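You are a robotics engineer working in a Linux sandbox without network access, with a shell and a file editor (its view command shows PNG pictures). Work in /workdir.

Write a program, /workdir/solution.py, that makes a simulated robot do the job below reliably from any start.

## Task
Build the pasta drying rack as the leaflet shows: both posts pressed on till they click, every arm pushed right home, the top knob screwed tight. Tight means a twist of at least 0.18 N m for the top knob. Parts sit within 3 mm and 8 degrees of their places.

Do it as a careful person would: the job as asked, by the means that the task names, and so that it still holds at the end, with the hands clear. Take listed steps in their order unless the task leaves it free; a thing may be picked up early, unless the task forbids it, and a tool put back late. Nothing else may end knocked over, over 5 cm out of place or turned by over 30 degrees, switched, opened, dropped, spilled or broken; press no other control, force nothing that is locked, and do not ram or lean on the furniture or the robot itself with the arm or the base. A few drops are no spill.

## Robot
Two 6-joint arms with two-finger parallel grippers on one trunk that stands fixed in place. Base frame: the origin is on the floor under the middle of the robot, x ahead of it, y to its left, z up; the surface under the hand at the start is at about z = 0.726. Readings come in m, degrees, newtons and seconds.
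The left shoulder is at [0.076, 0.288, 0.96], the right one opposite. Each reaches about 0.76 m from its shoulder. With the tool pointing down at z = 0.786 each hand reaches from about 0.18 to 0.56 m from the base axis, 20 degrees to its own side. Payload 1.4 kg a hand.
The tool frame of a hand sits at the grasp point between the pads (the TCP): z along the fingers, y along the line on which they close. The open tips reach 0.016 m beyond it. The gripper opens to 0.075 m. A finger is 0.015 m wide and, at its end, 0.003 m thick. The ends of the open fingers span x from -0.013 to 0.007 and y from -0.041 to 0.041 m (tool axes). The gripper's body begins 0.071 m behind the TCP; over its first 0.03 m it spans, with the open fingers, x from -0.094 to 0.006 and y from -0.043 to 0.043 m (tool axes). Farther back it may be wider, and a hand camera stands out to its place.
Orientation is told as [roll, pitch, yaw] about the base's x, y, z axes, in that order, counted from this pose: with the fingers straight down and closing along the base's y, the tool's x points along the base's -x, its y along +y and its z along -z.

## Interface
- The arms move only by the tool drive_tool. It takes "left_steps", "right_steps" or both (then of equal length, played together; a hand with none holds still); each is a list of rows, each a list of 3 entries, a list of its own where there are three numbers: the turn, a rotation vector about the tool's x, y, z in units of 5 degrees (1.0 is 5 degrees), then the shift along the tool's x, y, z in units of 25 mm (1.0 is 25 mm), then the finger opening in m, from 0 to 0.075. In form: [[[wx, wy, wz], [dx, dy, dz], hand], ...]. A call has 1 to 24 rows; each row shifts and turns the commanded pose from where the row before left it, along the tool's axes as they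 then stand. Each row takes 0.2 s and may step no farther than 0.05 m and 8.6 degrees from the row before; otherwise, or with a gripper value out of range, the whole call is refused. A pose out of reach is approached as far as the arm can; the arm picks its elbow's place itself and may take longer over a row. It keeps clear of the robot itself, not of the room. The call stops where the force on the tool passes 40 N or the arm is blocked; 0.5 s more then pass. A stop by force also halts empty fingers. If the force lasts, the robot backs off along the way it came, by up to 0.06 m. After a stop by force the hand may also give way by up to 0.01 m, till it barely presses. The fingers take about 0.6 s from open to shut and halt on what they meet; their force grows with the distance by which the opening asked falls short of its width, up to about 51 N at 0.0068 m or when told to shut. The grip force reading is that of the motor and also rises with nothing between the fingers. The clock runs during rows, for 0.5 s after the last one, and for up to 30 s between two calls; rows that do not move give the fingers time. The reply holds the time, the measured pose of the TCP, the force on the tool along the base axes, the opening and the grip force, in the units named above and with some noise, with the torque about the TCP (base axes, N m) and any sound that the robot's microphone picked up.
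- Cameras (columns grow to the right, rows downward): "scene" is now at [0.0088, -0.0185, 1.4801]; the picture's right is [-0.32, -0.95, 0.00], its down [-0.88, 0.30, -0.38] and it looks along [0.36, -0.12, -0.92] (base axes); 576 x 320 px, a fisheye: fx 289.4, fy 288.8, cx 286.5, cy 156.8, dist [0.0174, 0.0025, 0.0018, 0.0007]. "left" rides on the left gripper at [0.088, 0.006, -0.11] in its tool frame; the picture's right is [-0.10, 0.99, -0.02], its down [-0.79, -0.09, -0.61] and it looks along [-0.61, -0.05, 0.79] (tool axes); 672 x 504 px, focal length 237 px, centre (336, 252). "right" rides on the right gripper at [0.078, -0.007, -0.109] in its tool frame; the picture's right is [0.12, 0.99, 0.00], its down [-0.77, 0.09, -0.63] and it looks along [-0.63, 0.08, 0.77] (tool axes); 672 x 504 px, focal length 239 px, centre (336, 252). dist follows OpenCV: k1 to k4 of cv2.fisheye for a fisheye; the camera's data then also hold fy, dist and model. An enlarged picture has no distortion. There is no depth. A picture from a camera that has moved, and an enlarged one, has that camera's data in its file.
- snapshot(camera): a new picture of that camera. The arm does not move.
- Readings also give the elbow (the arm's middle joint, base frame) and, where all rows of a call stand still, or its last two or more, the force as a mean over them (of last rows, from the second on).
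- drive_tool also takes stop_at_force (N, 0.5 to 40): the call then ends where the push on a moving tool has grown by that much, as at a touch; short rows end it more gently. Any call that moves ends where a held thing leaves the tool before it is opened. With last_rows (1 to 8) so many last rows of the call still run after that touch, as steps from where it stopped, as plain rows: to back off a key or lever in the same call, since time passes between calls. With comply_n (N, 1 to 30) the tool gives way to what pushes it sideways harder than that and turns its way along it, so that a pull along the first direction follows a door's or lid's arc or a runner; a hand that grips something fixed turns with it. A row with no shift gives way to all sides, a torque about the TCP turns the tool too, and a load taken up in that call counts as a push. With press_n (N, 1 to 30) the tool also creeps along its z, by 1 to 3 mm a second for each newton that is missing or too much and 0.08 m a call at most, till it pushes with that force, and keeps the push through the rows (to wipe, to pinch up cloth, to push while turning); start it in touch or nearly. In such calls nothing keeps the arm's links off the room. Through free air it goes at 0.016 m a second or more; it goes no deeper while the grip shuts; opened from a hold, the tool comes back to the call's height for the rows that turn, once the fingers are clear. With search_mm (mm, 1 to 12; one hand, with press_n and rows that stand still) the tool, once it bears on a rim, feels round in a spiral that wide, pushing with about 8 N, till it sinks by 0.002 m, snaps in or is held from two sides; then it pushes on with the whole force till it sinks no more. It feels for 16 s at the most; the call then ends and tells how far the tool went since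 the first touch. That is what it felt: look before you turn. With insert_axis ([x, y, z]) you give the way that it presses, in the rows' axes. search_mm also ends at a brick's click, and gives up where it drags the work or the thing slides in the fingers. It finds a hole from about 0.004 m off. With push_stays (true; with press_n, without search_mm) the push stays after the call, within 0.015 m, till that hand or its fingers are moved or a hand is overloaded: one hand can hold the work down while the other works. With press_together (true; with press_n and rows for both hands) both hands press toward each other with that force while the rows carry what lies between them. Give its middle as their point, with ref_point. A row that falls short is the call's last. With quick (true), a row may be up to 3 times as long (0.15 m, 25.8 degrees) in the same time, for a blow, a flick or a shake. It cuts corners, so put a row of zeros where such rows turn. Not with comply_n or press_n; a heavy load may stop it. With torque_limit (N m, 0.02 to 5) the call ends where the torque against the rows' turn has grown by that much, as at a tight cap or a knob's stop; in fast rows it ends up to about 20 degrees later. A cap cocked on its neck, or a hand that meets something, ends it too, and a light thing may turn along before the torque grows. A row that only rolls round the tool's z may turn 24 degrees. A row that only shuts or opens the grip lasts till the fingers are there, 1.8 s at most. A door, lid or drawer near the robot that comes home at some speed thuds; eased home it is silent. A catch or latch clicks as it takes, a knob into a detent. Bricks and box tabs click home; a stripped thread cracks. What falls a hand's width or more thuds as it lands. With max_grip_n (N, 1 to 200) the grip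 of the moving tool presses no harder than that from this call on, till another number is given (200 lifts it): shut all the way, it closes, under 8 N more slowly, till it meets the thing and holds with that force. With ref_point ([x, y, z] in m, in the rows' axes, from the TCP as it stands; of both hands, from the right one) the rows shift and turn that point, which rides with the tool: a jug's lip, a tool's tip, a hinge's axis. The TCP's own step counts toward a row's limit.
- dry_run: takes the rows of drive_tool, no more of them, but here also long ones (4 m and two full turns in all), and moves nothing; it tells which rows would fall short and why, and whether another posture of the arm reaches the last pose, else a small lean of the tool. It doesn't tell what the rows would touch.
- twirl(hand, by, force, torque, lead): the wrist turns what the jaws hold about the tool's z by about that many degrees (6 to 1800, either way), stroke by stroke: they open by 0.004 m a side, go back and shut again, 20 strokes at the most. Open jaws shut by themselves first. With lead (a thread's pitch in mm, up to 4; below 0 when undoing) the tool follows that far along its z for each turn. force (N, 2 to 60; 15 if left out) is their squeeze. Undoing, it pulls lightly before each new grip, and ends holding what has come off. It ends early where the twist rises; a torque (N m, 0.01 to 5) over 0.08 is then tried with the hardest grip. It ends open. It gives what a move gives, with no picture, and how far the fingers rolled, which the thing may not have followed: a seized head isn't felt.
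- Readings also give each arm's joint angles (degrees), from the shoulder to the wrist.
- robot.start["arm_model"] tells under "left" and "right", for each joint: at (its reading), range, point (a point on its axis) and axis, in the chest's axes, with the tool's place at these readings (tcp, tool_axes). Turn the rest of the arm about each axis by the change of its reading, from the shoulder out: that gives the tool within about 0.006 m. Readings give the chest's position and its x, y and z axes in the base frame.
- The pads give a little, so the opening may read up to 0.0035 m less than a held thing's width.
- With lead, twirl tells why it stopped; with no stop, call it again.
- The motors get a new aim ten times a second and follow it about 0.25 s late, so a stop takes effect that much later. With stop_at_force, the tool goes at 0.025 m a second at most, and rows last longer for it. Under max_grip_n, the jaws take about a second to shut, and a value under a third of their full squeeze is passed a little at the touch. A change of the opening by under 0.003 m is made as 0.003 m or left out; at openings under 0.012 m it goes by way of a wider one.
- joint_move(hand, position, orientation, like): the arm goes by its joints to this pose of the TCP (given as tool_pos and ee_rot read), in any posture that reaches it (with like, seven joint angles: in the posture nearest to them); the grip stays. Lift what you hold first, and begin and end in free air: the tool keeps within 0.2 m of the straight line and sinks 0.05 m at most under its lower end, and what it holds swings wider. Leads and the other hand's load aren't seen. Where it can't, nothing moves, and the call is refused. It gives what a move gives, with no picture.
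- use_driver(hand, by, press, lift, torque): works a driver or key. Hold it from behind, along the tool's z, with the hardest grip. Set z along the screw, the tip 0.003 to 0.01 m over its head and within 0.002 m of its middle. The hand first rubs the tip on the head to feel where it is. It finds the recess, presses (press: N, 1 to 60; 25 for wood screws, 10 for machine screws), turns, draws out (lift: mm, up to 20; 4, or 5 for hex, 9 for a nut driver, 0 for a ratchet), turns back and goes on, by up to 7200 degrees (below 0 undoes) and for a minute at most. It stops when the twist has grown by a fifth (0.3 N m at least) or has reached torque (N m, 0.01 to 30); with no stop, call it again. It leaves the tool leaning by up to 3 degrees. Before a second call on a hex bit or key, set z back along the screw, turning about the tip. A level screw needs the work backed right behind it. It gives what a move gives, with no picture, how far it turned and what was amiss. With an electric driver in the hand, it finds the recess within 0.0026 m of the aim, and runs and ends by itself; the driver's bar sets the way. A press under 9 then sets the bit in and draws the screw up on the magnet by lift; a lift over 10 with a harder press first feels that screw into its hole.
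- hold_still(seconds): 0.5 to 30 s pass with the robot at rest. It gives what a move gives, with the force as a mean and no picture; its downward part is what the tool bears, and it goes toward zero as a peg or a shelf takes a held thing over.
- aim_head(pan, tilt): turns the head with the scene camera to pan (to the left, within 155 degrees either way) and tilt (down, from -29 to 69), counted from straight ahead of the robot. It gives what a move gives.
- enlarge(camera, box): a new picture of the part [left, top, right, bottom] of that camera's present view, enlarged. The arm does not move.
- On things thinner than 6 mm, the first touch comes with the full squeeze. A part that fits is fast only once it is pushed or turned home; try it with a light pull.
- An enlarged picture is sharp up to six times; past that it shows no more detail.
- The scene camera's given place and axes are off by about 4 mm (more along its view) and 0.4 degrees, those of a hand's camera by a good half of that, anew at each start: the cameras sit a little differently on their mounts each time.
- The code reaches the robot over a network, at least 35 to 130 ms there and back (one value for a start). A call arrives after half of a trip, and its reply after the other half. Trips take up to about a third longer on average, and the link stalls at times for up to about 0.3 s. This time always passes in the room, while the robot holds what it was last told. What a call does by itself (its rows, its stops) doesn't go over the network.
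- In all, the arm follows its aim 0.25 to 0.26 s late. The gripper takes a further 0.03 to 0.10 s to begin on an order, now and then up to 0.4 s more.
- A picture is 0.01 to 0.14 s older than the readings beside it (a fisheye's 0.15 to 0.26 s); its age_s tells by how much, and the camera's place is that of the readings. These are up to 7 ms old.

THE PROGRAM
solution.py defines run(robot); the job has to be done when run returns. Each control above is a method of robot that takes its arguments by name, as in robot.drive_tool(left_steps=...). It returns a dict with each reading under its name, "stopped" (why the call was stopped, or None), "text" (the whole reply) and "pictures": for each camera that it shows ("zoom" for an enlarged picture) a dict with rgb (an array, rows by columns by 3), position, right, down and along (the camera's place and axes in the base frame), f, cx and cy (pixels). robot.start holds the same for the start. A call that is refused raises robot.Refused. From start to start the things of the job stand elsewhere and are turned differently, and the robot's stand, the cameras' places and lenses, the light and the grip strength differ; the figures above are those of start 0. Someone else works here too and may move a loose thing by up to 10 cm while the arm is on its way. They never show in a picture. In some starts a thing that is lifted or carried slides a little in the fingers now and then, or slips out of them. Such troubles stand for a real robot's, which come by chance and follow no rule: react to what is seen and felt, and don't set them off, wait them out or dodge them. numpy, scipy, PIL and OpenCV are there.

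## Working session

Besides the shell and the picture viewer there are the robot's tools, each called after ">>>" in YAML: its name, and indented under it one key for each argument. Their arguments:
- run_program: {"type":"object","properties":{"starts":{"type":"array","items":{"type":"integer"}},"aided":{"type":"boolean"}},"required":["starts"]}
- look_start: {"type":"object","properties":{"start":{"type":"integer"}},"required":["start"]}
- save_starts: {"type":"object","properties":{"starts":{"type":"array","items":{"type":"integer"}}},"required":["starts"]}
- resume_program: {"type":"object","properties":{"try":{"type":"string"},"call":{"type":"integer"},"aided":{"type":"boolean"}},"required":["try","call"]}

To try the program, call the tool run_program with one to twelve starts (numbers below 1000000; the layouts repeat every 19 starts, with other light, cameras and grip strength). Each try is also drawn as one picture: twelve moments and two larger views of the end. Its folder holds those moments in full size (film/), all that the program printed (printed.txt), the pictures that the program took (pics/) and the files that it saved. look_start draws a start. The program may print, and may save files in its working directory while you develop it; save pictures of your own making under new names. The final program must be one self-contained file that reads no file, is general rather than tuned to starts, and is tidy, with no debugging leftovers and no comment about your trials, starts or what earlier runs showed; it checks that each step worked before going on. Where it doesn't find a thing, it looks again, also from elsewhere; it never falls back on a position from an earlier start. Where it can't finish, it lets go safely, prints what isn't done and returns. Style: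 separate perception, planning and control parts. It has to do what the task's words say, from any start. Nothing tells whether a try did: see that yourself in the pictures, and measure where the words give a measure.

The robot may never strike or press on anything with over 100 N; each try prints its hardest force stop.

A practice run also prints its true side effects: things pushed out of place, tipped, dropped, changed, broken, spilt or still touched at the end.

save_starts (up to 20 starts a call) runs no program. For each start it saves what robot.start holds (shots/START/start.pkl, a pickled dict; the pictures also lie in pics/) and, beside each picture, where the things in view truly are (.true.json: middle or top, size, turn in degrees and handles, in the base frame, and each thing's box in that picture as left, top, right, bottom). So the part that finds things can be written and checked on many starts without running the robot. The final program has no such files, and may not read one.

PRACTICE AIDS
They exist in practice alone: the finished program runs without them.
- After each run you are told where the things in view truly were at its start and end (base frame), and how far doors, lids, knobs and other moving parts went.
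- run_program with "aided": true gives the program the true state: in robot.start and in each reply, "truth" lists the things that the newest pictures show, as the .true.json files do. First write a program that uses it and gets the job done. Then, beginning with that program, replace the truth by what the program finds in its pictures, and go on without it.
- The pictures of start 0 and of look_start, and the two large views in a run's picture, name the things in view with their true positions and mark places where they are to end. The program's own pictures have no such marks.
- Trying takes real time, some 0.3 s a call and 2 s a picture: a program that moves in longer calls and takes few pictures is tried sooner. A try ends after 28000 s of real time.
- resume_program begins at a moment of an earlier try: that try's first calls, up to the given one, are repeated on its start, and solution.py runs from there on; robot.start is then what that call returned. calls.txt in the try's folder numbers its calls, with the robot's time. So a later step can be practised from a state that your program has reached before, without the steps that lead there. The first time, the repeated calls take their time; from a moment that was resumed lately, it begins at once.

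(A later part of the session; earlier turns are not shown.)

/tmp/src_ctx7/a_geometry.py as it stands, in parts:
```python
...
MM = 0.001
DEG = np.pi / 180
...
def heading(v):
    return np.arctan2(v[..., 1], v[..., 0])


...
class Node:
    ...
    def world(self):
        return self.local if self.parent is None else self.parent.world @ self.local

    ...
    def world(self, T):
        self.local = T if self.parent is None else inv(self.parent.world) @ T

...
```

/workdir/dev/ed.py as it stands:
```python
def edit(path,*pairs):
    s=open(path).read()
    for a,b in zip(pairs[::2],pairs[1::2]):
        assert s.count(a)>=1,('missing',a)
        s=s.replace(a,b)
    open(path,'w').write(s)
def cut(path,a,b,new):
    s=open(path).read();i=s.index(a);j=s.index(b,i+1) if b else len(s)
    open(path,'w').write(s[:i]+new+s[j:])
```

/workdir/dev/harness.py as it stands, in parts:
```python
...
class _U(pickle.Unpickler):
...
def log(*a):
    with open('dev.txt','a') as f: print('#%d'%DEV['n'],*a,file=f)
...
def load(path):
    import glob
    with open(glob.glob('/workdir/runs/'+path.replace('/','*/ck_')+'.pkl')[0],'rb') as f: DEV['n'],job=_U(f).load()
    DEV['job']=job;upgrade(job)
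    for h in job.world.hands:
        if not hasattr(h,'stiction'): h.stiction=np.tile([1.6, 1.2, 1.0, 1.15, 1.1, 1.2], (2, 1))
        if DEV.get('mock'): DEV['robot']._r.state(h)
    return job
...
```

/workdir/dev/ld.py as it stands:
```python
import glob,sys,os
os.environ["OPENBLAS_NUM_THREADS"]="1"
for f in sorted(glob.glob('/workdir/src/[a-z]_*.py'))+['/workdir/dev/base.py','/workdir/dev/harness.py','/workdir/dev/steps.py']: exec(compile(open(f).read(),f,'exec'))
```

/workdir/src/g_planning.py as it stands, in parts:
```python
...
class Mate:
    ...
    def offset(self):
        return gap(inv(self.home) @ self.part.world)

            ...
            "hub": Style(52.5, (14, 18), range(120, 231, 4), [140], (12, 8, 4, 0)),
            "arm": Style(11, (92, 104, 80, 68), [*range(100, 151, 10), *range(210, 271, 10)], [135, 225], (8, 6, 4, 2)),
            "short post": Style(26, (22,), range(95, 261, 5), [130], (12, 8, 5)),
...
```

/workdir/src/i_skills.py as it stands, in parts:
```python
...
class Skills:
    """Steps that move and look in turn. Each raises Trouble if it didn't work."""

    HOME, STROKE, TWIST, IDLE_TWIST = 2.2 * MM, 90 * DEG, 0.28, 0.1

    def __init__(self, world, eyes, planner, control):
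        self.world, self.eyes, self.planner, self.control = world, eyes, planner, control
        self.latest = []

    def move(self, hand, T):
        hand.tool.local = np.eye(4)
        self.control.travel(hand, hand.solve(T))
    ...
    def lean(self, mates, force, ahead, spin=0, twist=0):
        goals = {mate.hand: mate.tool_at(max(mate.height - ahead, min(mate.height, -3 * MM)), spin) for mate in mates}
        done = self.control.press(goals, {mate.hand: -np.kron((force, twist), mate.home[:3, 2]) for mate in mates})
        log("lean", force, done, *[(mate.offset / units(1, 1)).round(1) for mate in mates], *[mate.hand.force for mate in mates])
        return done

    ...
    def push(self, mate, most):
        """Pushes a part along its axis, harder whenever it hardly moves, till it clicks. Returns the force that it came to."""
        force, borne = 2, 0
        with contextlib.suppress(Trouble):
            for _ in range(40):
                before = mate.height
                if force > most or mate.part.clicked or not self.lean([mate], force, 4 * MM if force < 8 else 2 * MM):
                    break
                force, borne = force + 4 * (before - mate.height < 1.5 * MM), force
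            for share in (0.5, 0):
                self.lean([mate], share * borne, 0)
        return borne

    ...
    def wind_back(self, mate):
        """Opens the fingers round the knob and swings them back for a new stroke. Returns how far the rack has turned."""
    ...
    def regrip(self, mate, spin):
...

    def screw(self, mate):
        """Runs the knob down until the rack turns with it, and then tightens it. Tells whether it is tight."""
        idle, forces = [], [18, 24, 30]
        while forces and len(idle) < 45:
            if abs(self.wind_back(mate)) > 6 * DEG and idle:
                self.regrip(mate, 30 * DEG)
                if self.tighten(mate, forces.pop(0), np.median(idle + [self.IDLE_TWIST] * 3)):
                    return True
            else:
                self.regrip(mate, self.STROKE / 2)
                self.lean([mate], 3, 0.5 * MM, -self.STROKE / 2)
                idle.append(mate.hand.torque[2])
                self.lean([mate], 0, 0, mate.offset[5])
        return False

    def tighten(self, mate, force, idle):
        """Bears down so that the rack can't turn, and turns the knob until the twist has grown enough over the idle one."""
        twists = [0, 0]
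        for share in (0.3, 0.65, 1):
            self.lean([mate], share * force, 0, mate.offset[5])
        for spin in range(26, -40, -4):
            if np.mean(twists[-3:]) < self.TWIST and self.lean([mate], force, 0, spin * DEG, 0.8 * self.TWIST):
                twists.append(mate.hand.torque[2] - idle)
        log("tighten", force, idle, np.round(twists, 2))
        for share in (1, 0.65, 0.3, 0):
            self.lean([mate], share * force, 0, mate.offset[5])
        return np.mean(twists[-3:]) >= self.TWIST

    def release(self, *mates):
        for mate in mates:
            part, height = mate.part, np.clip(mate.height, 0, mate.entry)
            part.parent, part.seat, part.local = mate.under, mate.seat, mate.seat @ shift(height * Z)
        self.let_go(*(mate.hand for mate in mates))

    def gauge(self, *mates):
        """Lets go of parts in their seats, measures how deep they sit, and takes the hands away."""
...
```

```bash
cd /workdir && cat > /tmp/b.py <<'E'
exec(open('dev/ld.py').read())
job=load('043_start0/seated');w=job.world
print([heading(a.world[:3,2])/DEG for a in w.rack if a.kind=='arm'])
for f in sorted(glob.glob('runs/047_start0/k*.pkl')):
    fit,w=_U(open(f,'rb')).load();print(f,[round(heading(a.world[:3,2])/DEG) for a in w.rack if a.kind=='arm'])
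E
python /tmp/b.py; dev/lg 047 | cut -c1-110 | sed -n '1,24p;28,56p'; grep "truly, at the end" -r runs/043_start0/*.txt | cut -c1-400
```

```text
[np.float64(-146.1853039546718), np.float64(33.377344439311095)]
runs/047_start0/k0762_000_.pkl [-148, 31]
runs/047_start0/k0762_001_.pkl [-148, 31]
runs/047_start0/k0762_002_.pkl [-148, 31]
runs/047_start0/k0794_003_.pkl [-151, 28]
runs/047_start0/k0794_004_.pkl [-179, 0]
runs/047_start0/k0794_005_.pkl [-179, 0]
runs/047_start0/k0794_006_.pkl [-179, 0]
runs/047_start0/k0813_007_.pkl [179, -2]
#734 [-0. 0. 0.6 0. -0. 25. ]
#735 lean 7.199999999999999 True [0.3 1.1 1. -0.1 -0. 25.2] [-2.76 -1.88 2.99]
#736 lean 15.600000000000001 True [-0.9 1.1 1.2 0. 0.2 25.2] [-2.08 -0.69 11.15]
#737 lean 24 True [-0.7 1. -3.6 0.2 0.8 25.4] [-1.48 -0.08 20.49]
#738 lean 24 True [-0.4 2.8 -5.2 0.6 0.3 20.9] [1.79 1.45 23.03]
#739 lean 24 True [0.1 3.8 -6.6 0.8 -0.2 17.1] [2.09 1.22 23.13]
#740 lean 24 True [0.5 3.6 -6.9 0.9 -0. 13.5] [1.7 0.85 23.82]
#741 lean 24 True [0.8 3.5 -7. 0.9 -0.1 9.8] [2.1 0.96 23.68]
#742 lean 24 True [0.7 3.7 -7. 0.8 0.2 5.8] [2.64 1.16 23.73]
#743 lean 24 True [1.3 3.6 -7.3 0.8 -0.1 2.1] [1.99 1.06 23.98]
#744 lean 24 True [0.4 3.6 -7.8 0.7 0.1 -1.9] [0.41 -1.66 20.54]
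#745 lean 24 True [0.8 3.5 -8.4 0.5 0.1 -5.5] [-0.21 -2.23 21.05]
#746 lean 24 True [0.7 3.4 -9.7 0.6 0.3 -10.1] [0.54 -2.23 20.34]
#747 lean 24 True [0.7 3.9 -10.1 0.5 0.3 -14.2] [0.74 -2.38 21.06]
#748 lean 24 True [0.8 3.8 -10.3 0.5 0.4 -18.4] [0.37 -2.84 20.82]
#749 lean 24 True [1.3 3.4 -10.4 0.5 0.5 -22.3] [-0.31 -2.84 21.06]
#750 lean 24 True [1. 3.8 -10.2 0.6 0.5 -26.3] [0.17 -2.45 21.05]
#751 lean 24 True [1.2 3.3 -10.3 0.6 0.6 -30.2] [-0.21 -3.3 20.59]
#752 lean 24 True [1.3 3.2 -10.5 0.5 0.5 -34.1] [0. -3.29 21.39]
#753 lean 24 True [1.4 3.1 -10.4 0.4 0.4 -38.4] [0.6 -3.14 21.21]
#754 lean 24 True [1.5 2.4 -10.3 0.2 0.6 -42. ] [0.41 -3.36 21.67]
#755 lean 24 True [1.1 0.9 -9.3 0.4 0. -42. ] [1.1 2.48 24.86]
#756 lean 15.600000000000001 True [1.7 1.2 -5. 0.6 -0.5 -42. ] [0.12 0.31 16.84]
#757 lean 7.199999999999999 True [2.8 0.5 -4.7 0.5 -0.4 -42.2] [-1.72 -4.2 4.16]
#762 rack -1.1227291684583838 0.5290397744069433
#766 lean 9.0 True [-0.1 1.3 0.3 -0.1 0.1 30.2] [-1.62 -0.99 6.27]
#767 lean 19.5 True [-0.7 1. 0.6 0. 0.3 30.4] [-2.67 -1.99 16.38]
#768 lean 30 True [-0.9 2.1 -4. 0.4 0.8 30.6] [-0.96 0.19 25.79]
#769 lean 30 True [-1.2 3.6 -10.5 0.8 1. 26.7] [3.18 1.9 27.85]
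#770 lean 30 True [-0.2 4.7 -11.2 0.7 -0. 23.4] [3.35 1.3 29.98]
#771 lean 30 True [-0. 5.2 -11.2 0.7 0. 19.7] [3.82 0.72 30.27]
#772 lean 30 True [0.4 5.1 -10.9 0.9 -0.2 15.9] [4.18 0.93 29.87]
#773 lean 30 True [0.7 4.8 -10.8 0.9 -0.1 12.1] [3.42 1.59 30.32]
#774 lean 30 True [0.4 4.6 -11.3 0.7 0.2 7.9] [3.77 1.72 29.91]
#775 lean 30 True [0.6 4.9 -11.2 0.5 0.1 4.3] [3.69 1.28 30.62]
#776 lean 30 True [0.4 4.7 -11.6 0.6 0.2 1.1] [1.9 -0.2 29.43]
#777 lean 30 True [0.7 6.3 -11.5 0.5 0.2 -3. ] [0.45 -2.62 28.02]
#778 lean 30 True [-0.9 5.9 -11.5 0.6 0.4 -7.2] [-0.68 -3.57 25.95]
#779 lean 30 True [-1.7 7.1 -11.6 0.6 1. -11.3] [-0.72 -4.07 26.67]
#780 lean 30 True [-1.6 7.1 -11.7 0.7 0.7 -14.7] [-1.01 -4.55 28.13]
#781 lean 30 True [-2.5 8.5 -11.4 0.8 1.2 -19.1] [-0.73 -4.4 27.26]
#782 lean 30 True [-3.5 9.2 -11.6 1. 1.7 -23.4] [-1.13 -4.95 27.24]
#783 lean 30 True [-3.2 8.5 -11.6 1.1 1.9 -26.8] [-0.99 -4.75 27.69]
#784 lean 30 True [-4.2 10.6 -11.5 1.2 1.9 -31.2] [-1.06 -5.28 28.07]
#785 lean 30 True [-4.1 9.6 -11.6 1.3 2.2 -34.8] [-1.8 -4.92 27.69]
#786 lean 30 True [-4.3 10.7 -11.6 1.5 2.6 -38.9] [-1.5 -5.27 27.82]
#787 lean 30 True [-3.9 9.4 -11.4 1.7 1.4 -38.4] [-0.43 4.28 32.63]
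#788 lean 19.5 True [-4.1 8.4 -10.6 1.6 1.4 -38.4] [-3.16 0.8 21.61]
#789 lean 9.0 True [-2.6 6.8 -6.8 1.8 0.6 -38.6] [-2.87 1.43 13.41]
#790 lean 0 True [1.4 5. -6.7 1.2 0.7 -38.1] [-4.78 -6.01 0.15]
#790 30 27:0.44 23:0.61 20:0.65 16:0.66 12:0.65 8:0.59 4:0.64 1:0.82 -3:0.79 -7:0.77 -11:0.75 -15:0.85 -19:0.8
#794 find turn [0.9 0.72 0.66 0.61 0.62 0.61 0.57 0.57 0.56 0.55 0.56 0.58 0.63 0.73 0.73]
#794 rack 0.93(401)/0.92(839) [327.1 22.6 750.1] lon0.5 arm1.4 arm-0.1 hub0.3 hub1.4 kno0.6(0.98,0.99,41) sho1
```

```bash
cd /workdir && awk '$1==1422||$1==1413||$1==1403||$1==1395||$1==1387||$1==1202 {print $1,$16,$17,$18,$19,$20,$21}' runs/044_start102/jl.txt
```

```text
1202 -0.52 -4.7 0.1 0.01 0.05 0.11
1387 -0.44 -3.63 -0.09 -0.13 0.07 0.13
1395 -0.34 -3.25 -0.07 -0.13 0.08 0.14
1403 0.02 -3.6 0.07 -0.1 0.09 0.15
1413 -0.79 -4.26 -0.16 0.09 0.02 0.23
1422 -0.67 -4.56 0.2 0.01 0.06 0.26
```

```bash
cd /workdir && cat > /tmp/e.py <<'E'
exec(open('dev/ed.py').read())
edit('src/g_planning.py',"(92, 104, 80, 68), [*range(100, 151, 10),","(92, 104, 80, 68, 58), [*range(100, 136, 5),")
cut('src/i_skills.py','''    def screw(self''','    def release','''    def screw(self, mate):
        """Runs the knob down until it sinks no more or the rack turns with it, and then tightens it. Tells whether it is tight."""
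        idle, heights, forces = [], [np.inf] * 5, [16, 18, 20]
        while forces and len(idle) < 45:
            turned = self.wind_back(mate)
            heights.append(mate.height)
            if idle and (abs(turned) > 6 * DEG or heights[-6] - heights[-1] < 0.3 * MM):
                self.regrip(mate, 30 * DEG)
                if self.tighten(mate, forces.pop(0), np.median(idle + [self.IDLE_TWIST] * 3)):
                    return True
            else:
                self.regrip(mate, self.STROKE / 2)
                self.lean([mate], 3, 0.5 * MM, -self.STROKE / 2)
                idle.append(mate.hand.torque[2])
                self.lean([mate], 0, 0, mate.offset[5])
        return False

    def tighten(self, mate, force, idle):
        """Bears down so that the rack can't turn, and turns the knob on until the twist has grown enough over the idle one.

        The joints' friction shows in that reading too, so it is believed only after a good way.
        """
        twists, tight = [], False
        for share in (0.3, 0.65, 1):
            self.lean([mate], share * force, 0, mate.offset[5])
        for spin in range(26, -40, -4):
            if not tight and self.lean([mate], force, 0, spin * DEG, 0.8 * self.TWIST):
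                twists.append(mate.hand.torque[2] - idle)
                tight = len(twists) >= 7 and np.mean(twists[-3:]) >= self.TWIST
        log("tighten", force, idle, np.round(twists, 2))
        for share in (1, 0.65, 0.3, 0):
            self.lean([mate], share * force, 0, mate.offset[5])
        return tight

''')
edit('src/i_skills.py',"90 * DEG, 0.28, 0.1","90 * DEG, 0.26, 0.1",
'''                if force > most or mate.part.clicked or not self.lean([mate], force, 4 * MM if force < 8 else 2 * MM):
                    break
''','''                if force > most or mate.part.clicked or before < -12 * MM or not self.lean([mate], force, 4 * MM if force < 8 else 2 * MM):
                    break
''')
E
python /tmp/e.py; grep -B3 snap runs/044_start10[02]/dev.txt | grep -v tap | cut -c18-130; python dev/p3.py 6; python dev/mock.py 2>&1 | tail -5; dev/mk
```

```text
/dev.txt-#107 lean 10 True [ 1.4  1.6  1.   0.3 -0.3  0.1] [-1.94  0.   12.47]
/dev.txt-#108 lean 14 True [ 1.3  1.   1.   0.1 -0.3  0. ] [-1.53 -0.25 15.  ]
/dev.txt-#109 lean 18 True [ 0.7  1.5  1.2  0.2 -0.3  0.1] [-1.61 -0.87 18.8 ]
/dev.txt:#110 drive_tool {'heard': 'snap'}

/dev.txt-#148 lean 10 True [-2.9  1.2  1.5  0.   0.5 -0.4] [-2.63  1.35  9.53]
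/dev.txt-#149 lean 14 True [-1.5 -0.9  1.1  0.   0.3 -0.1] [-0.48  0.78 12.98]
/dev.txt-#150 lean 18 True [-2.1  0.5  1.   0.   0.3 -0.3] [-0.5   1.51 16.26]
/dev.txt:#151 drive_tool {'heard': 'snap'}

/dev.txt-#841 lean 2 True [ 0.4 -0.5  0.6 -0.6 -0.2  0. ] [0.7  0.61 5.19]
/dev.txt-#842 lean 6 True [-0.4 -1.   0.6 -0.5 -0.4 -0.1] [-3.43  2.02  6.14]
/dev.txt-#843 lean 10 True [ 0.5 -0.5  0.8 -0.4 -0.3  0. ] [-2.57  1.82  8.69]
/dev.txt:#844 drive_tool {'heard': 'snap'}
6 f(r180/1)^ l(l250/4) L:l120/1 H:r140/1 A:l270/8 A:l110/5 S:l140/1 H:l136/1 k(r210/1)^ K:r145/1 20s
#40 Trouble: the board and the foot aren't seen
#50 Trouble: the board and the foot aren't seen
#60 Trouble: the board and the foot aren't seen
#70 Trouble: the board and the foot aren't seen
#70 undone: 1 x long post, 2 x hub, 12 x arm, 1 x short post, 1 x knob
```

```bash
cd /workdir && df -h . | tail -1; du -sh runs/044_start102 runs/044_start102/pics runs
```

```text
/dev/vda        252G  4.0G   78G   5% /
649M	runs/044_start102
1.8G	runs
```

>>> run_program:
  starts: [103,104,105,106,107,108,109,110,111,112,113,120]

```text
start 103: the program ran to its end; ended at 969 s after 655 calls; force stops 0; side effects: none; picture: runs/048_start103/film.png
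truly, at the start (base frame, m): rack foot middle [0.337, 0.07, 0.743], turned -85.0 degrees; six-sided hub middle [0.496, 0.373, 0.73], turned -113.0 degrees; drying arm middle [0.312, 0.225, 0.741], turned -172.0 degrees; drying arm middle [0.306, 0.264, 0.741], turned -172.0 degrees; drying arm middle [0.301, 0.303, 0.741], turned -172.0 degrees; drying arm middle [0.296, 0.342, 0.741], turned 8.0 degrees; drying arm middle [0.29, 0.38, 0.741], turned -172.0 degrees; drying arm middle [0.285, 0.419, 0.741], turned -172.0 degrees; six-sided hub middle [0.558, -0.131, 0.735], turned -15.0 degrees; drying arm middle [0.353, -0.07, 0.741], turned -172.0 degrees; drying arm middle [0.358, -0.109, 0.741], turned -172.0 degrees; drying arm middle [0.364, -0.147, 0.741], turned -172.0 degrees; drying arm middle [0.369, -0.186, 0.741], turned -172.0 degrees; drying arm middle [0.379, -0.224, 0.741], turned -172.0 degrees; drying arm middle [0.38, -0.264, 0.741], turned -172.0 degrees; long post middle [0.447, 0.094, 0.74], turned -171.0 degrees
truly, at the end (base frame, m): rack foot middle [0.315, 0.141, 0.743], turned 176.0 degrees; six-sided hub middle [0.496, 0.373, 0.73], turned -113.0 degrees; drying arm middle [0.396, 0.133, 0.903], turned 174.0 degrees; drying arm middle [0.361, 0.207, 0.902], turned 55.0 degrees; drying arm middle [0.281, 0.214, 0.903], turned -65.0 degrees; drying arm middle [0.296, 0.342, 0.741], turned 8.0 degrees; drying arm middle [0.29, 0.38, 0.741], turned -172.0 degrees; drying arm middle [0.285, 0.419, 0.741], turned -172.0 degrees; six-sided hub middle [0.315, 0.14, 0.897], turned -65.0 degrees; drying arm middle [0.234, 0.148, 0.903], turned 175.0 degrees; drying arm middle [0.266, 0.076, 0.902], turned -128.0 degrees; drying arm middle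 [0.345, 0.058, 0.899], turned -71.0 degrees; drying arm middle [0.369, -0.186, 0.741], turned -172.0 degrees; drying arm middle [0.379, -0.224, 0.741], turned -172.0 degrees; drying arm middle [0.38, -0.264, 0.741], turned -172.0 degrees; long post middle [0.315, 0.141, 0.833], turned 175.0 degrees
#406 Trouble: a pose was out of reach
#555 Trouble: stopped in row 10 (left hand): the held thing left the tool; the commanded pose is now the measured one
#575 Trouble: the arm isn't where it was
#590 Trouble: the arm isn't where it was
#605 Trouble: the arm isn't where it was
#620 Trouble: the arm isn't where it was
#635 Trouble: the arm isn't where it was
#650 Trouble: the arm isn't where it was
#655 undone: 1 x hub, 8 x arm, 1 x short post, 1 x knob

start 104: the program ran to its end; ended at 2301 s after 1449 calls; force stops 0; side effects: none; picture: runs/048_start104/film.png
truly, at the start (base frame, m): rack foot middle [0.379, 0.124, 0.753], turned -2.0 degrees; six-sided hub middle [0.476, 0.52, 0.749], turned -78.0 degrees; drying arm middle [0.411, 0.289, 0.75], turned -164.0 degrees; drying arm middle [0.4, 0.328, 0.75], turned -164.0 degrees; drying arm middle [0.388, 0.367, 0.75], turned -164.0 degrees; drying arm middle [0.377, 0.407, 0.75], turned -164.0 degrees; drying arm middle [0.365, 0.446, 0.75], turned -164.0 degrees; drying arm middle [0.354, 0.486, 0.75], turned -164.0 degrees; six-sided hub middle [0.686, -0.208, 0.749], turned -15.0 degrees; drying arm middle [0.498, -0.012, 0.75], turned -164.0 degrees; drying arm middle [0.509, -0.051, 0.75], turned -164.0 degrees; drying arm middle [0.521, -0.09, 0.75], turned -164.0 degrees; drying arm middle [0.532, -0.13, 0.75], turned -164.0 degrees; drying arm middle [0.544, -0.169, 0.75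], turned -164.0 degrees; drying arm middle [0.555, -0.209, 0.75], turned -164.0 degrees; long post middle [0.572, 0.172, 0.749], turned 50.0 degrees
truly, at the end (base frame, m): rack foot middle [0.477, 0.073, 0.753], turned 97.0 degrees; six-sided hub middle [0.477, 0.072, 0.979], turned -174.0 degrees; drying arm middle [0.409, 0.022, 0.92], turned -143.0 degrees; drying arm middle [0.399, 0.106, 0.92], turned 157.0 degrees; drying arm middle [0.471, 0.157, 0.92], turned 94.0 degrees; drying arm middle [0.427, 0.145, 0.984], turned 124.0 degrees; drying arm middle [0.514, 0.149, 0.984], turned 64.0 degrees; drying arm middle [0.562, 0.079, 0.984], turned 4.0 degrees; six-sided hub middle [0.477, 0.072, 0.915], turned 96.0 degrees; drying arm middle [0.547, 0.121, 0.921], turned 34.0 degrees; drying arm middle [0.554, 0.036, 0.92], turned -25.0 degrees; drying arm middle [0.484, -0.012, 0.921], turned -85.0 degrees; drying arm middle [0.527, 0.003, 0.985], turned -55.0 degrees; drying arm middle [0.443, -0.005, 0.985], turned -114.0 degrees; drying arm middle [0.392, 0.064, 0.985], turned -175.0 degrees; long post middle [0.477, 0.073, 0.847], turned 96.0 degrees
#91 Trouble: the foot isn't where it was put
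#173 Trouble: no free route for the left hand
#197 Trouble: no free route for the right hand
#208 Trouble: no free route for the left hand
#332 Trouble: the arm has slipped
#1449 undone:

start 105: the program ran to its end; ended at 1301 s after 980 calls; force stops 0; side effects: none; picture: runs/048_start105/film.png
truly, at the start (base frame, m): rack foot middle [0.296, -0.091, 0.751], turned -139.0 degrees; six-sided hub middle [0.456, 0.365, 0.738], turned -89.0 degrees; drying arm middle [0.386, 0.102, 0.749], turned 178.0 degrees; drying arm middle [0.388, 0.142, 0.749], turned 178.0 degrees; drying arm middle [0.389, 0.181, 0.749], turned 178.0 degrees; drying arm middle [0.39, 0.221, 0.749], turned 178.0 degrees; drying arm middle [0.392, 0.261, 0.749], turned 178.0 degrees; drying arm middle [0.393, 0.301, 0.749], turned 178.0 degrees; six-sided hub middle [0.585, -0.322, 0.738], turned -157.0 degrees; drying arm middle [0.375, -0.201, 0.749], turned 178.0 degrees; drying arm middle [0.374, -0.241, 0.749], turned 178.0 degrees; drying arm middle [0.373, -0.281, 0.749], turned 178.0 degrees; drying arm middle [0.371, -0.32, 0.749], turned 178.0 degrees; drying arm middle [0.37, -0.36, 0.749], turned 178.0 degrees; drying arm middle [0.366, -0.384, 0.749], turned 178.0 degrees; long post middle [0.499, -0.054, 0.748], turned 180.0 degrees
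truly, at the end (base frame, m): rack foot middle [0.352, -0.089, 0.751], turned -160.0 degrees; six-sided hub middle [0.456, 0.365, 0.738], turned -89.0 degrees; drying arm middle [0.417, -0.143, 0.913], turned -40.0 degrees; drying arm middle [0.429, -0.059, 0.913], turned 22.0 degrees; drying arm middle [0.362, -0.008, 0.913], turned 84.0 degrees; drying arm middle [0.391, 0.221, 0.749], turned 178.0 degrees; drying arm middle [0.392, 0.261, 0.749], turned 178.0 degrees; drying arm middle [0.393, 0.301, 0.749], turned 178.0 degrees; six-sided hub middle [0.352, -0.09, 0.908], turned 82.0 degrees; drying arm middle [0.287, -0.039, 0.914], turned 142.0 degrees; drying arm middle [0.276, -0.121, 0.914], turned -157.0 degrees; drying arm middle [0.341, -0.171, 0.913], turned -98.0 degrees; drying arm middle [0.371, -0.32, 0.749], turned 178.0 degrees; drying arm middle [0.37, -0.36, 0.749], turned 178.0 degrees; drying arm middle [0.366, -0.384, 0.749], turned 178.0 degrees; long post middle [0.352, -0.089, 0.843], turned -38.0 degrees
#371 Trouble: the arm doesn't go in
#693 Trouble: the arm doesn't go in
#880 Trouble: stopped in row 10 (right hand): the held thing left the tool; the commanded pose is now the measured one
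#900 Trouble: the arm isn't where it was
#915 Trouble: the arm isn't where it was
#930 Trouble: the arm isn't where it was
#945 Trouble: the arm isn't where it was
#960 Trouble: the arm isn't where it was
#975 Trouble: the arm isn't where it was
#980 undone: 1 x hub, 8 x arm, 1 x short post, 1 x knob

start 106: the program ran to its end; ended at 2069 s after 1317 calls; force stops 0; side effects: none; picture: runs/048_start106/film.png
truly, at the start (base frame, m): rack foot middle [0.336, -0.074, 0.757], turned 144.0 degrees; six-sided hub middle [0.578, -0.024, 0.75], turned 126.0 degrees; drying arm middle [0.396, 0.072, 0.755], turned 171.0 degrees; drying arm middle [0.402, 0.112, 0.755], turned 171.0 degrees; drying arm middle [0.409, 0.152, 0.755], turned 171.0 degrees; drying arm middle [0.415, 0.192, 0.755], turned 171.0 degrees; drying arm middle [0.421, 0.233, 0.755], turned 171.0 degrees; drying arm middle [0.427, 0.273, 0.755], turned 171.0 degrees; six-sided hub middle [0.495, -0.377, 0.753], turned 27.0 degrees; drying arm middle [0.35, -0.235, 0.755], turned -9.0 degrees; drying arm middle [0.344, -0.275, 0.755], turned 171.0 degrees; drying arm middle [0.338, -0.315, 0.755], turned 171.0 degrees; drying arm middle [0.332, -0.356, 0.755], turned 171.0 degrees; drying arm middle [0.326, -0.396, 0.755], turned 171.0 degrees; drying arm middle [0.32, -0.436, 0.755], turned 171.0 degrees; long post middle [0.493, -0.1, 0.754], turned -9.0 degrees
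truly, at the end (base frame, m): rack foot middle [0.353, -0.058, 0.757], turned -72.0 degrees; six-sided hub middle [0.353, -0.058, 0.918], turned -71.0 degrees; drying arm middle [0.297, -0.122, 0.923], turned -131.0 degrees; drying arm middle [0.27, -0.041, 0.924], turned 169.0 degrees; drying arm middle [0.325, 0.022, 0.924], turned 109.0 degrees; drying arm middle [0.287, -0.004, 0.988], turned 140.0 degrees; drying arm middle [0.367, 0.025, 0.988], turned 80.0 degrees; drying arm middle [0.432, -0.028, 0.988], turned 20.0 degrees; six-sided hub middle [0.353, -0.058, 0.982], turned 140.0 degrees; drying arm middle [0.408, 0.006, 0.923], turned -131.0 degrees; drying arm middle [0.435, -0.076, 0.924], turned -13.0 degrees; drying arm middle [0.378, -0.138, 0.924], turned -73.0 degrees; drying arm middle [0.417, -0.112, 0.988], turned -40.0 degrees; drying arm middle [0.338, -0.141, 0.988], turned -100.0 degrees; drying arm middle [0.273, -0.086, 0.988], turned -161.0 degrees; long post middle [0.353, -0.058, 0.851], turned 48.0 degrees
#590 Trouble: the left hand can't reach along its line
#1317 undone:

start 107: the program ran to its end; ended at 2139 s after 1361 calls; force stops 0; side effects: none; picture: runs/048_start107/film.png
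truly, at the start (base frame, m): rack foot middle [0.315, 0.119, 0.757], turned 151.0 degrees; six-sided hub middle [0.462, 0.42, 0.753], turned 73.0 degrees; drying arm middle [0.322, 0.287, 0.755], turned 10.0 degrees; drying arm middle [0.315, 0.328, 0.755], turned -170.0 degrees; drying arm middle [0.308, 0.37, 0.755], turned -170.0 degrees; drying arm middle [0.301, 0.411, 0.755], turned -170.0 degrees; drying arm middle [0.294, 0.452, 0.755], turned -170.0 degrees; drying arm middle [0.287, 0.493, 0.755], turned -170.0 degrees; six-sided hub middle [0.602, -0.134, 0.749], turned 161.0 degrees; drying arm middle [0.374, -0.026, 0.755], turned 10.0 degrees; drying arm middle [0.381, -0.067, 0.755], turned -170.0 degrees; drying arm middle [0.388, -0.108, 0.755], turned -170.0 degrees; drying arm middle [0.395, -0.149, 0.755], turned -170.0 degrees; drying arm middle [0.402, -0.19, 0.755], turned -170.0 degrees; drying arm middle [0.409, -0.231, 0.755], turned -170.0 degrees; long post middle [0.471, 0.151, 0.754], turned 8.0 degrees
truly, at the end (base frame, m): rack foot middle [0.327, 0.072, 0.757], turned 127.0 degrees; six-sided hub middle [0.327, 0.071, 0.922], turned 132.0 degrees; drying arm middle [0.27, 0.136, 0.927], turned 131.0 degrees; drying arm middle [0.242, 0.055, 0.927], turned 10.0 degrees; drying arm middle [0.3, -0.011, 0.928], turned 71.0 degrees; drying arm middle [0.26, 0.017, 0.993], turned 39.0 degrees; drying arm middle [0.34, -0.014, 0.993], turned 98.0 degrees; drying arm middle [0.407, 0.039, 0.993], turned -22.0 degrees; six-sided hub middle [0.327, 0.071, 0.987], turned -21.0 degrees; drying arm middle [0.384, 0.006, 0.927], turned 131.0 degrees; drying arm middle [0.412, 0.088, 0.927], turned 11.0 degrees; drying arm middle [0.355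, 0.153, 0.928], turned 71.0 degrees; drying arm middle [0.395, 0.125, 0.992], turned 39.0 degrees; drying arm middle [0.315, 0.157, 0.993], turned 98.0 degrees; drying arm middle [0.247, 0.104, 0.993], turned 158.0 degrees; long post middle [0.327, 0.072, 0.853], turned -50.0 degrees
#490 Trouble: the short post isn't where it was
#1008 Trouble: a pose was out of reach
#1272 Trouble: a pose was out of reach
#1361 undone:

start 108: the program ran to its end; ended at 1917 s after 1214 calls; force stops 0; side effects: none; picture: runs/048_start108/film.png
truly, at the start (base frame, m): rack foot middle [0.434, 0.064, 0.744], turned 35.0 degrees; six-sided hub middle [0.642, 0.145, 0.737], turned -83.0 degrees; drying arm middle [0.451, 0.224, 0.742], turned 0.0 degrees; drying arm middle [0.451, 0.264, 0.742], turned -180.0 degrees; drying arm middle [0.457, 0.287, 0.742], turned -180.0 degrees; drying arm middle [0.45, 0.344, 0.742], turned -180.0 degrees; drying arm middle [0.45, 0.385, 0.742], turned -180.0 degrees; drying arm middle [0.45, 0.425, 0.742], turned -180.0 degrees; six-sided hub middle [0.647, -0.07, 0.736], turned -100.0 degrees; drying arm middle [0.451, -0.083, 0.742], turned -180.0 degrees; drying arm middle [0.451, -0.123, 0.742], turned -180.0 degrees; drying arm middle [0.451, -0.163, 0.742], turned -180.0 degrees; drying arm middle [0.451, -0.204, 0.742], turned -180.0 degrees; drying arm middle [0.451, -0.244, 0.742], turned -180.0 degrees; drying arm middle [0.451, -0.284, 0.742], turned -180.0 degrees; long post middle [0.571, 0.071, 0.741], turned -180.0 degrees
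truly, at the end (base frame, m): rack foot middle [0.394, 0.056, 0.744], turned 174.0 degrees; six-sided hub middle [0.394, 0.056, 0.903], turned 54.0 degrees; drying arm middle [0.345, -0.012, 0.908], turned 54.0 degrees; drying arm middle [0.311, 0.063, 0.908], turned 175.0 degrees; drying arm middle [0.36, 0.132, 0.909], turned 113.0 degrees; drying arm middle [0.326, 0.105, 0.972], turned 144.0 degrees; drying arm middle [0.402, 0.139, 0.971], turned 84.0 degrees; drying arm middle [0.47, 0.09, 0.972], turned 24.0 degrees; six-sided hub middle [0.394, 0.056, 0.966], turned -36.0 degrees; drying arm middle [0.443, 0.123, 0.909], turned 54.0 degrees; drying arm middle [0.477, 0.047, 0.909], turned -7.0 degrees; drying arm middle [0.426, -0.021, 0.909], turned -67.0 degrees; drying arm middle [0.461, 0.006, 0.972], turned -37.0 degrees; drying arm middle [0.383, -0.027, 0.972], turned -98.0 degrees; drying arm middle [0.317, 0.024, 0.971], turned -158.0 degrees; long post middle [0.394, 0.056, 0.837], turned 53.0 degrees
#1214 undone:

start 109: the program ran to its end; ended at 2038 s after 1267 calls; force stops 0; side effects: none; picture: runs/048_start109/film.png
truly, at the start (base frame, m): rack foot middle [0.359, -0.046, 0.741], turned 94.0 degrees; six-sided hub middle [0.583, 0.257, 0.737], turned 61.0 degrees; drying arm middle [0.424, 0.144, 0.739], turned 168.0 degrees; drying arm middle [0.432, 0.184, 0.739], turned 168.0 degrees; drying arm middle [0.441, 0.224, 0.739], turned 168.0 degrees; drying arm middle [0.449, 0.263, 0.739], turned 168.0 degrees; drying arm middle [0.457, 0.303, 0.739], turned 168.0 degrees; drying arm middle [0.465, 0.343, 0.739], turned 168.0 degrees; six-sided hub middle [0.447, -0.404, 0.737], turned -61.0 degrees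; drying arm middle [0.362, -0.158, 0.739], turned 168.0 degrees; drying arm middle [0.354, -0.198, 0.739], turned 168.0 degrees; drying arm middle [0.346, -0.237, 0.739], turned 168.0 degrees; drying arm middle [0.337, -0.277, 0.739], turned 168.0 degrees; drying arm middle [0.329, -0.317, 0.739], turned 168.0 degrees; drying arm middle [0.321, -0.356, 0.739], turned 168.0 degrees; long post middle [0.511, -0.031, 0.738], turned -12.0 degrees
truly, at the end (base frame, m): rack foot middle [0.317, -0.026, 0.741], turned 76.0 degrees; six-sided hub middle [0.317, -0.026, 0.901], turned 17.0 degrees; drying arm middle [0.338, 0.055, 0.907], turned 75.0 degrees; drying arm middle [0.398, -0.002, 0.907], turned 17.0 degrees; drying arm middle [0.378, -0.084, 0.907], turned -44.0 degrees; drying arm middle [0.338, -0.107, 0.971], turned -76.0 degrees; drying arm middle [0.399, -0.046, 0.971], turned -14.0 degrees; drying arm middle [0.377, 0.033, 0.971], turned 45.0 degrees; six-sided hub middle [0.317, -0.026, 0.965], turned -135.0 degrees; drying arm middle [0.296, -0.107, 0.907], turned -105.0 degrees; drying arm middle [0.236, -0.049, 0.907], turned -164.0 degrees; drying arm middle [0.259, 0.034, 0.906], turned 134.0 degrees; drying arm middle [0.296, 0.055, 0.971], turned 104.0 degrees; drying arm middle [0.236, -0.003, 0.971], turned 163.0 degrees; drying arm middle [0.256, -0.084, 0.971], turned -137.0 degrees; long post middle [0.317, -0.026, 0.835], turned 74.0 degrees
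#563 Trouble: stopped in row 6 (right hand): the held thing left the tool; the commanded pose is now the measured one
#1267 undone:

start 110: the program ran to its end; ended at 2274 s after 1434 calls; force stops 0; side effects: none; picture: runs/048_start110/film.png
truly, at the start (base frame, m): rack foot middle [0.244, 0.078, 0.748], turned 105.0 degrees; six-sided hub middle [0.449, 0.412, 0.744], turned 90.0 degrees; drying arm middle [0.313, 0.211, 0.745], turned -168.0 degrees; drying arm middle [0.305, 0.251, 0.745], turned -168.0 degrees; drying arm middle [0.296, 0.292, 0.745], turned -168.0 degrees; drying arm middle [0.288, 0.333, 0.745], turned -168.0 degrees; drying arm middle [0.28, 0.373, 0.745], turned -168.0 degrees; drying arm middle [0.271, 0.414, 0.745], turned -168.0 degrees; six-sided hub middle [0.544, -0.215, 0.744], turned -53.0 degrees; drying arm middle [0.377, -0.098, 0.745], turned -168.0 degrees; drying arm middle [0.385, -0.139, 0.745], turned -168.0 degrees; drying arm middle [0.393, -0.179, 0.745], turned -168.0 degrees; drying arm middle [0.402, -0.22, 0.745], turned -168.0 degrees; drying arm middle [0.41, -0.26, 0.745], turned -168.0 degrees; drying arm middle [0.419, -0.301, 0.745], turned -168.0 degrees; long post middle [0.465, 0.095, 0.744], turned 79.0 degrees
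truly, at the end (base frame, m): rack foot middle [0.278, 0.017, 0.748], turned -138.0 degrees; six-sided hub middle [0.279, 0.017, 0.976], turned 67.0 degrees; drying arm middle [0.262, 0.102, 0.916], turned 101.0 degrees; drying arm middle [0.197, 0.045, 0.917], turned -19.0 degrees; drying arm middle [0.214, -0.04, 0.917], turned 42.0 degrees; drying arm middle [0.194, 0.005, 0.981], turned 8.0 degrees; drying arm middle [0.244, -0.061, 0.981], turned 66.0 degrees; drying arm middle [0.329, -0.052, 0.981], turned 126.0 degrees; six-sided hub middle [0.278, 0.017, 0.911], turned 42.0 degrees; drying arm middle [0.296, -0.067, 0.916], turned -78.0 degrees; drying arm middle [0.36, -0.01, 0.917], turned -19.0 degrees; drying arm middle [0.343, 0.074, 0.917], turned 41.0 degrees; drying arm middle [0.364, 0.028, 0.982], turned 7.0 degrees; drying arm middle [0.313, 0.096, 0.983], turned 66.0 degrees; drying arm middle [0.227, 0.086, 0.983], turned 126.0 degrees; long post middle [0.278, 0.017, 0.843], turned -81.0 degrees
#79 Trouble: no free route for the left hand
#270 Trouble: stopped in row 5 (left hand): the arm was blocked (arm near the other arm); the commanded pose is now the measured one
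#605 Trouble: the short post and its seat aren't both seen
#661 Trouble: the short post and its seat aren't both seen
#709 Trouble: the short post and its seat aren't both seen
#1434 undone:

start 111: the program ran to its end; ended at 2210 s after 1536 calls; force stops 0; side effects: none; picture: runs/048_start111/film.png
truly, at the start (base frame, m): rack foot middle [0.251, 0.048, 0.753], turned 20.0 degrees; six-sided hub middle [0.5, 0.338, 0.744], turned 176.0 degrees; drying arm middle [0.293, 0.197, 0.75], turned -170.0 degrees; drying arm middle [0.298, 0.248, 0.75], turned -179.0 degrees; drying arm middle [0.297, 0.289, 0.75], turned -179.0 degrees; drying arm middle [0.296, 0.33, 0.75], turned -179.0 degrees; drying arm middle [0.296, 0.371, 0.75], turned -179.0 degrees; drying arm middle [0.295, 0.413, 0.75], turned 1.0 degrees; six-sided hub middle [0.466, -0.195, 0.749], turned 63.0 degrees; drying arm middle [0.304, -0.108, 0.75], turned -179.0 degrees; drying arm middle [0.305, -0.149, 0.75], turned -179.0 degrees; drying arm middle [0.305, -0.19, 0.75], turned -179.0 degrees; drying arm middle [0.306, -0.232, 0.75], turned -179.0 degrees; drying arm middle [0.307, -0.273, 0.75], turned -179.0 degrees; drying arm middle [0.307, -0.314, 0.75], turned -179.0 degrees; long post middle [0.424, 0.051, 0.749], turned -179.0 degrees
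truly, at the end (base frame, m): rack foot middle [0.303, 0.042, 0.753], turned -88.0 degrees; six-sided hub middle [0.303, 0.042, 0.981], turned -178.0 degrees; drying arm middle [0.377, 0.086, 0.921], turned -149.0 degrees; drying arm middle [0.304, 0.127, 0.921], turned 89.0 degrees; drying arm middle [0.229, 0.084, 0.921], turned 150.0 degrees; drying arm middle [0.258, 0.114, 0.986], turned -58.0 degrees; drying arm middle [0.344, 0.117, 0.986], turned -119.0 degrees; drying arm middle [0.389, 0.044, 0.987], turned 1.0 degrees; six-sided hub middle [0.303, 0.042, 0.916], turned 92.0 degrees; drying arm middle [0.23, -0.003, 0.922], turned -149.0 degrees; drying arm middle [0.307, -0.044, 0.921], turned 92.0 degrees; drying arm middle [0.379, 0.002, 0.922], turned 152.0 degrees; drying arm middle [0.349, -0.031, 0.986], turned -58.0 degrees; drying arm middle [0.263, -0.034, 0.987], turned 62.0 degrees; drying arm middle [0.218, 0.039, 0.986], turned 2.0 degrees; long post middle [0.303, 0.042, 0.848], turned -149.0 degrees
#311 Trouble: the arm can't be brought to its seat as it is held
#328 Trouble: the arm can't be brought to its seat as it is held
#489 Trouble: the arm doesn't go in
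#726 Trouble: the arm doesn't go in
#869 Trouble: the hub and its seat aren't both seen
#1018 Trouble: stopped in row 6 (left hand): the arm was blocked (arm near the other arm); the commanded pose is now the measured one
#1536 undone:

start 112: the program ran to its end; ended at 1889 s after 1206 calls; force stops 0; side effects: none; picture: runs/048_start112/film.png
truly, at the start (base frame, m): rack foot middle [0.455, 0.075, 0.756], turned 80.0 degrees; six-sided hub middle [0.64, 0.253, 0.752], turned 39.0 degrees; drying arm middle [0.503, 0.167, 0.754], turned 174.0 degrees; drying arm middle [0.507, 0.205, 0.754], turned 174.0 degrees; drying arm middle [0.511, 0.244, 0.754], turned 174.0 degrees; drying arm middle [0.515, 0.283, 0.754], turned 174.0 degrees; drying arm middle [0.519, 0.322, 0.754], turned 174.0 degrees; drying arm middle [0.524, 0.361, 0.754], turned 174.0 degrees; six-sided hub middle [0.608, -0.201, 0.752], turned 22.0 degrees; drying arm middle [0.471, -0.13, 0.754], turned -6.0 degrees; drying arm middle [0.467, -0.169, 0.754], turned 174.0 degrees; drying arm middle [0.463, -0.208, 0.754], turned 174.0 degrees; drying arm middle [0.458, -0.247, 0.754], turned 174.0 degrees; drying arm middle [0.454, -0.286, 0.754], turned 174.0 degrees; drying arm middle [0.45, -0.325, 0.754], turned 174.0 degrees; long post middle [0.603, 0.006, 0.753], turned 174.0 degrees
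truly, at the end (base frame, m): rack foot middle [0.429, -0.039, 0.756], turned -59.0 degrees; six-sided hub middle [0.429, -0.039, 0.973], turned 148.0 degrees; drying arm middle [0.387, 0.03, 0.917], turned 121.0 degrees; drying arm middle [0.348, -0.04, 0.916], turned -179.0 degrees; drying arm middle [0.389, -0.11, 0.916], turned -120.0 degrees; drying arm middle [0.357, -0.077, 0.978], turned -152.0 degrees; drying arm middle [0.426, -0.121, 0.978], turned -92.0 degrees; drying arm middle [0.498, -0.083, 0.978], turned -32.0 degrees; six-sided hub middle [0.429, -0.039, 0.911], turned 61.0 degrees; drying arm middle [0.47, -0.11, 0.917], turned 120.0 degrees; drying arm middle [0.51, -0.035, 0.916], turned 3.0 degrees; drying arm middle [0.47, 0.031, 0.917], turned 59.0 degrees; drying arm middle [0.501, -0.002, 0.977], turned 27.0 degrees; drying arm middle [0.433, 0.042, 0.978], turned 87.0 degrees; drying arm middle [0.361, 0.005, 0.978], turned 147.0 degrees; long post middle [0.429, -0.039, 0.847], turned -62.0 degrees
#1206 undone:

start 113: the program ran to its end; ended at 2064 s after 1221 calls; force stops 0; side effects: none; picture: runs/048_start113/film.png
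truly, at the start (base frame, m): rack foot middle [0.337, -0.034, 0.754], turned 89.0 degrees; six-sided hub middle [0.511, 0.241, 0.75], turned 101.0 degrees; drying arm middle [0.372, 0.103, 0.752], turned -171.0 degrees; drying arm middle [0.366, 0.143, 0.752], turned -171.0 degrees; drying arm middle [0.36, 0.184, 0.752], turned -171.0 degrees; drying arm middle [0.353, 0.225, 0.752], turned -171.0 degrees; drying arm middle [0.347, 0.265, 0.752], turned -171.0 degrees; drying arm middle [0.34, 0.306, 0.752], turned -171.0 degrees; six-sided hub middle [0.609, -0.294, 0.75], turned -68.0 degrees; drying arm middle [0.421, -0.207, 0.752], turned -171.0 degrees; drying arm middle [0.428, -0.247, 0.752], turned 10.0 degrees; drying arm middle [0.434, -0.288, 0.752], turned -171.0 degrees; drying arm middle [0.441, -0.329, 0.752], turned -171.0 degrees; drying arm middle [0.447, -0.369, 0.752], turned -171.0 degrees; drying arm middle [0.454, -0.41, 0.752], turned -171.0 degrees; long post middle [0.518, -0.033, 0.751], turned 8.0 degrees
truly, at the end (base frame, m): rack foot middle [0.26, -0.111, 0.752], turned 105.0 degrees; six-sided hub middle [0.226, -0.116, 0.911], turned 106.0 degrees; drying arm middle [0.202, -0.034, 0.915], turned 106.0 degrees; drying arm middle [0.283, -0.056, 0.931], turned 46.0 degrees; drying arm middle [0.305, -0.137, 0.932], turned -15.0 degrees; drying arm middle [0.293, -0.101, 0.997], turned 11.0 degrees; drying arm middle [0.269, -0.18, 0.989], turned -48.0 degrees; drying arm middle [0.188, -0.2, 0.972], turned 73.0 degrees; six-sided hub middle [0.212, -0.118, 0.974], turned -166.0 degrees; drying arm middle [0.248, -0.198, 0.918], turned -75.0 degrees; drying arm middle [0.166, -0.177, 0.901], turned 45.0 degrees; drying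 arm middle [0.143, -0.098, 0.899], turned 168.0 degrees; drying arm middle [0.13, -0.138, 0.962], turned -167.0 degrees; drying arm middle [0.152, -0.057, 0.97], turned 134.0 degrees; drying arm middle [0.233, -0.036, 0.988], turned 75.0 degrees; long post middle [0.24, -0.114, 0.845], turned -77.0 degrees
#1180 Trouble: the rack isn't as it was
#1191 Trouble: the rack isn't seen standing
#1197 Trouble: the rack isn't seen standing
#1203 Trouble: the rack isn't seen standing
#1209 Trouble: the rack isn't seen standing
#1215 Trouble: the rack isn't seen standing
#1221 Trouble: the rack isn't seen standing
#1221 undone: 1 x knob

start 120: the program ran to its end; ended at 2029 s after 1273 calls; force stops 0; side effects: none; picture: runs/048_start120/film.png
truly, at the start (base frame, m): rack foot middle [0.294, -0.028, 0.743], turned -176.0 degrees; six-sided hub middle [0.471, 0.249, 0.735], turned -112.0 degrees; drying arm middle [0.275, 0.093, 0.741], turned -177.0 degrees; drying arm middle [0.272, 0.134, 0.741], turned -177.0 degrees; drying arm middle [0.27, 0.176, 0.741], turned -177.0 degrees; drying arm middle [0.267, 0.218, 0.741], turned -177.0 degrees; drying arm middle [0.265, 0.259, 0.741], turned -177.0 degrees; drying arm middle [0.262, 0.301, 0.741], turned -177.0 degrees; six-sided hub middle [0.5, -0.308, 0.736], turned -12.0 degrees; drying arm middle [0.293, -0.225, 0.741], turned -177.0 degrees; drying arm middle [0.296, -0.266, 0.741], turned -177.0 degrees; drying arm middle [0.298, -0.308, 0.741], turned -177.0 degrees; drying arm middle [0.301, -0.35, 0.741], turned -177.0 degrees; drying arm middle [0.303, -0.391, 0.741], turned -177.0 degrees; drying arm middle [0.306, -0.433, 0.741], turned 3.0 degrees; long post middle [0.407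, -0.059, 0.74], turned -177.0 degrees
truly, at the end (base frame, m): rack foot middle [0.248, -0.135, 0.743], turned -84.0 degrees; six-sided hub middle [0.249, -0.135, 0.974], turned -114.0 degrees; drying arm middle [0.169, -0.1, 0.914], turned -24.0 degrees; drying arm middle [0.178, -0.185, 0.914], turned 35.0 degrees; drying arm middle [0.239, -0.049, 0.915], turned -84.0 degrees; drying arm middle [0.198, -0.064, 0.979], turned -55.0 degrees; drying arm middle [0.285, -0.056, 0.979], turned -115.0 degrees; drying arm middle [0.335, -0.127, 0.979], turned -175.0 degrees; six-sided hub middle [0.248, -0.135, 0.908], turned 156.0 degrees; drying arm middle [0.319, -0.085, 0.915], turned -145.0 degrees; drying arm middle [0.328, -0.17, 0.915], turned 156.0 degrees; drying arm middle [0.257, -0.221, 0.915], turned 95.0 degrees; drying arm middle [0.299, -0.205, 0.98], turned 126.0 degrees; drying arm middle [0.213, -0.214, 0.979], turned 65.0 degrees; drying arm middle [0.163, -0.147, 0.979], turned 8.0 degrees; long post middle [0.248, -0.135, 0.84], turned 36.0 degrees
#166 Trouble: the hub and its seat aren't both seen
#1273 undone:
```

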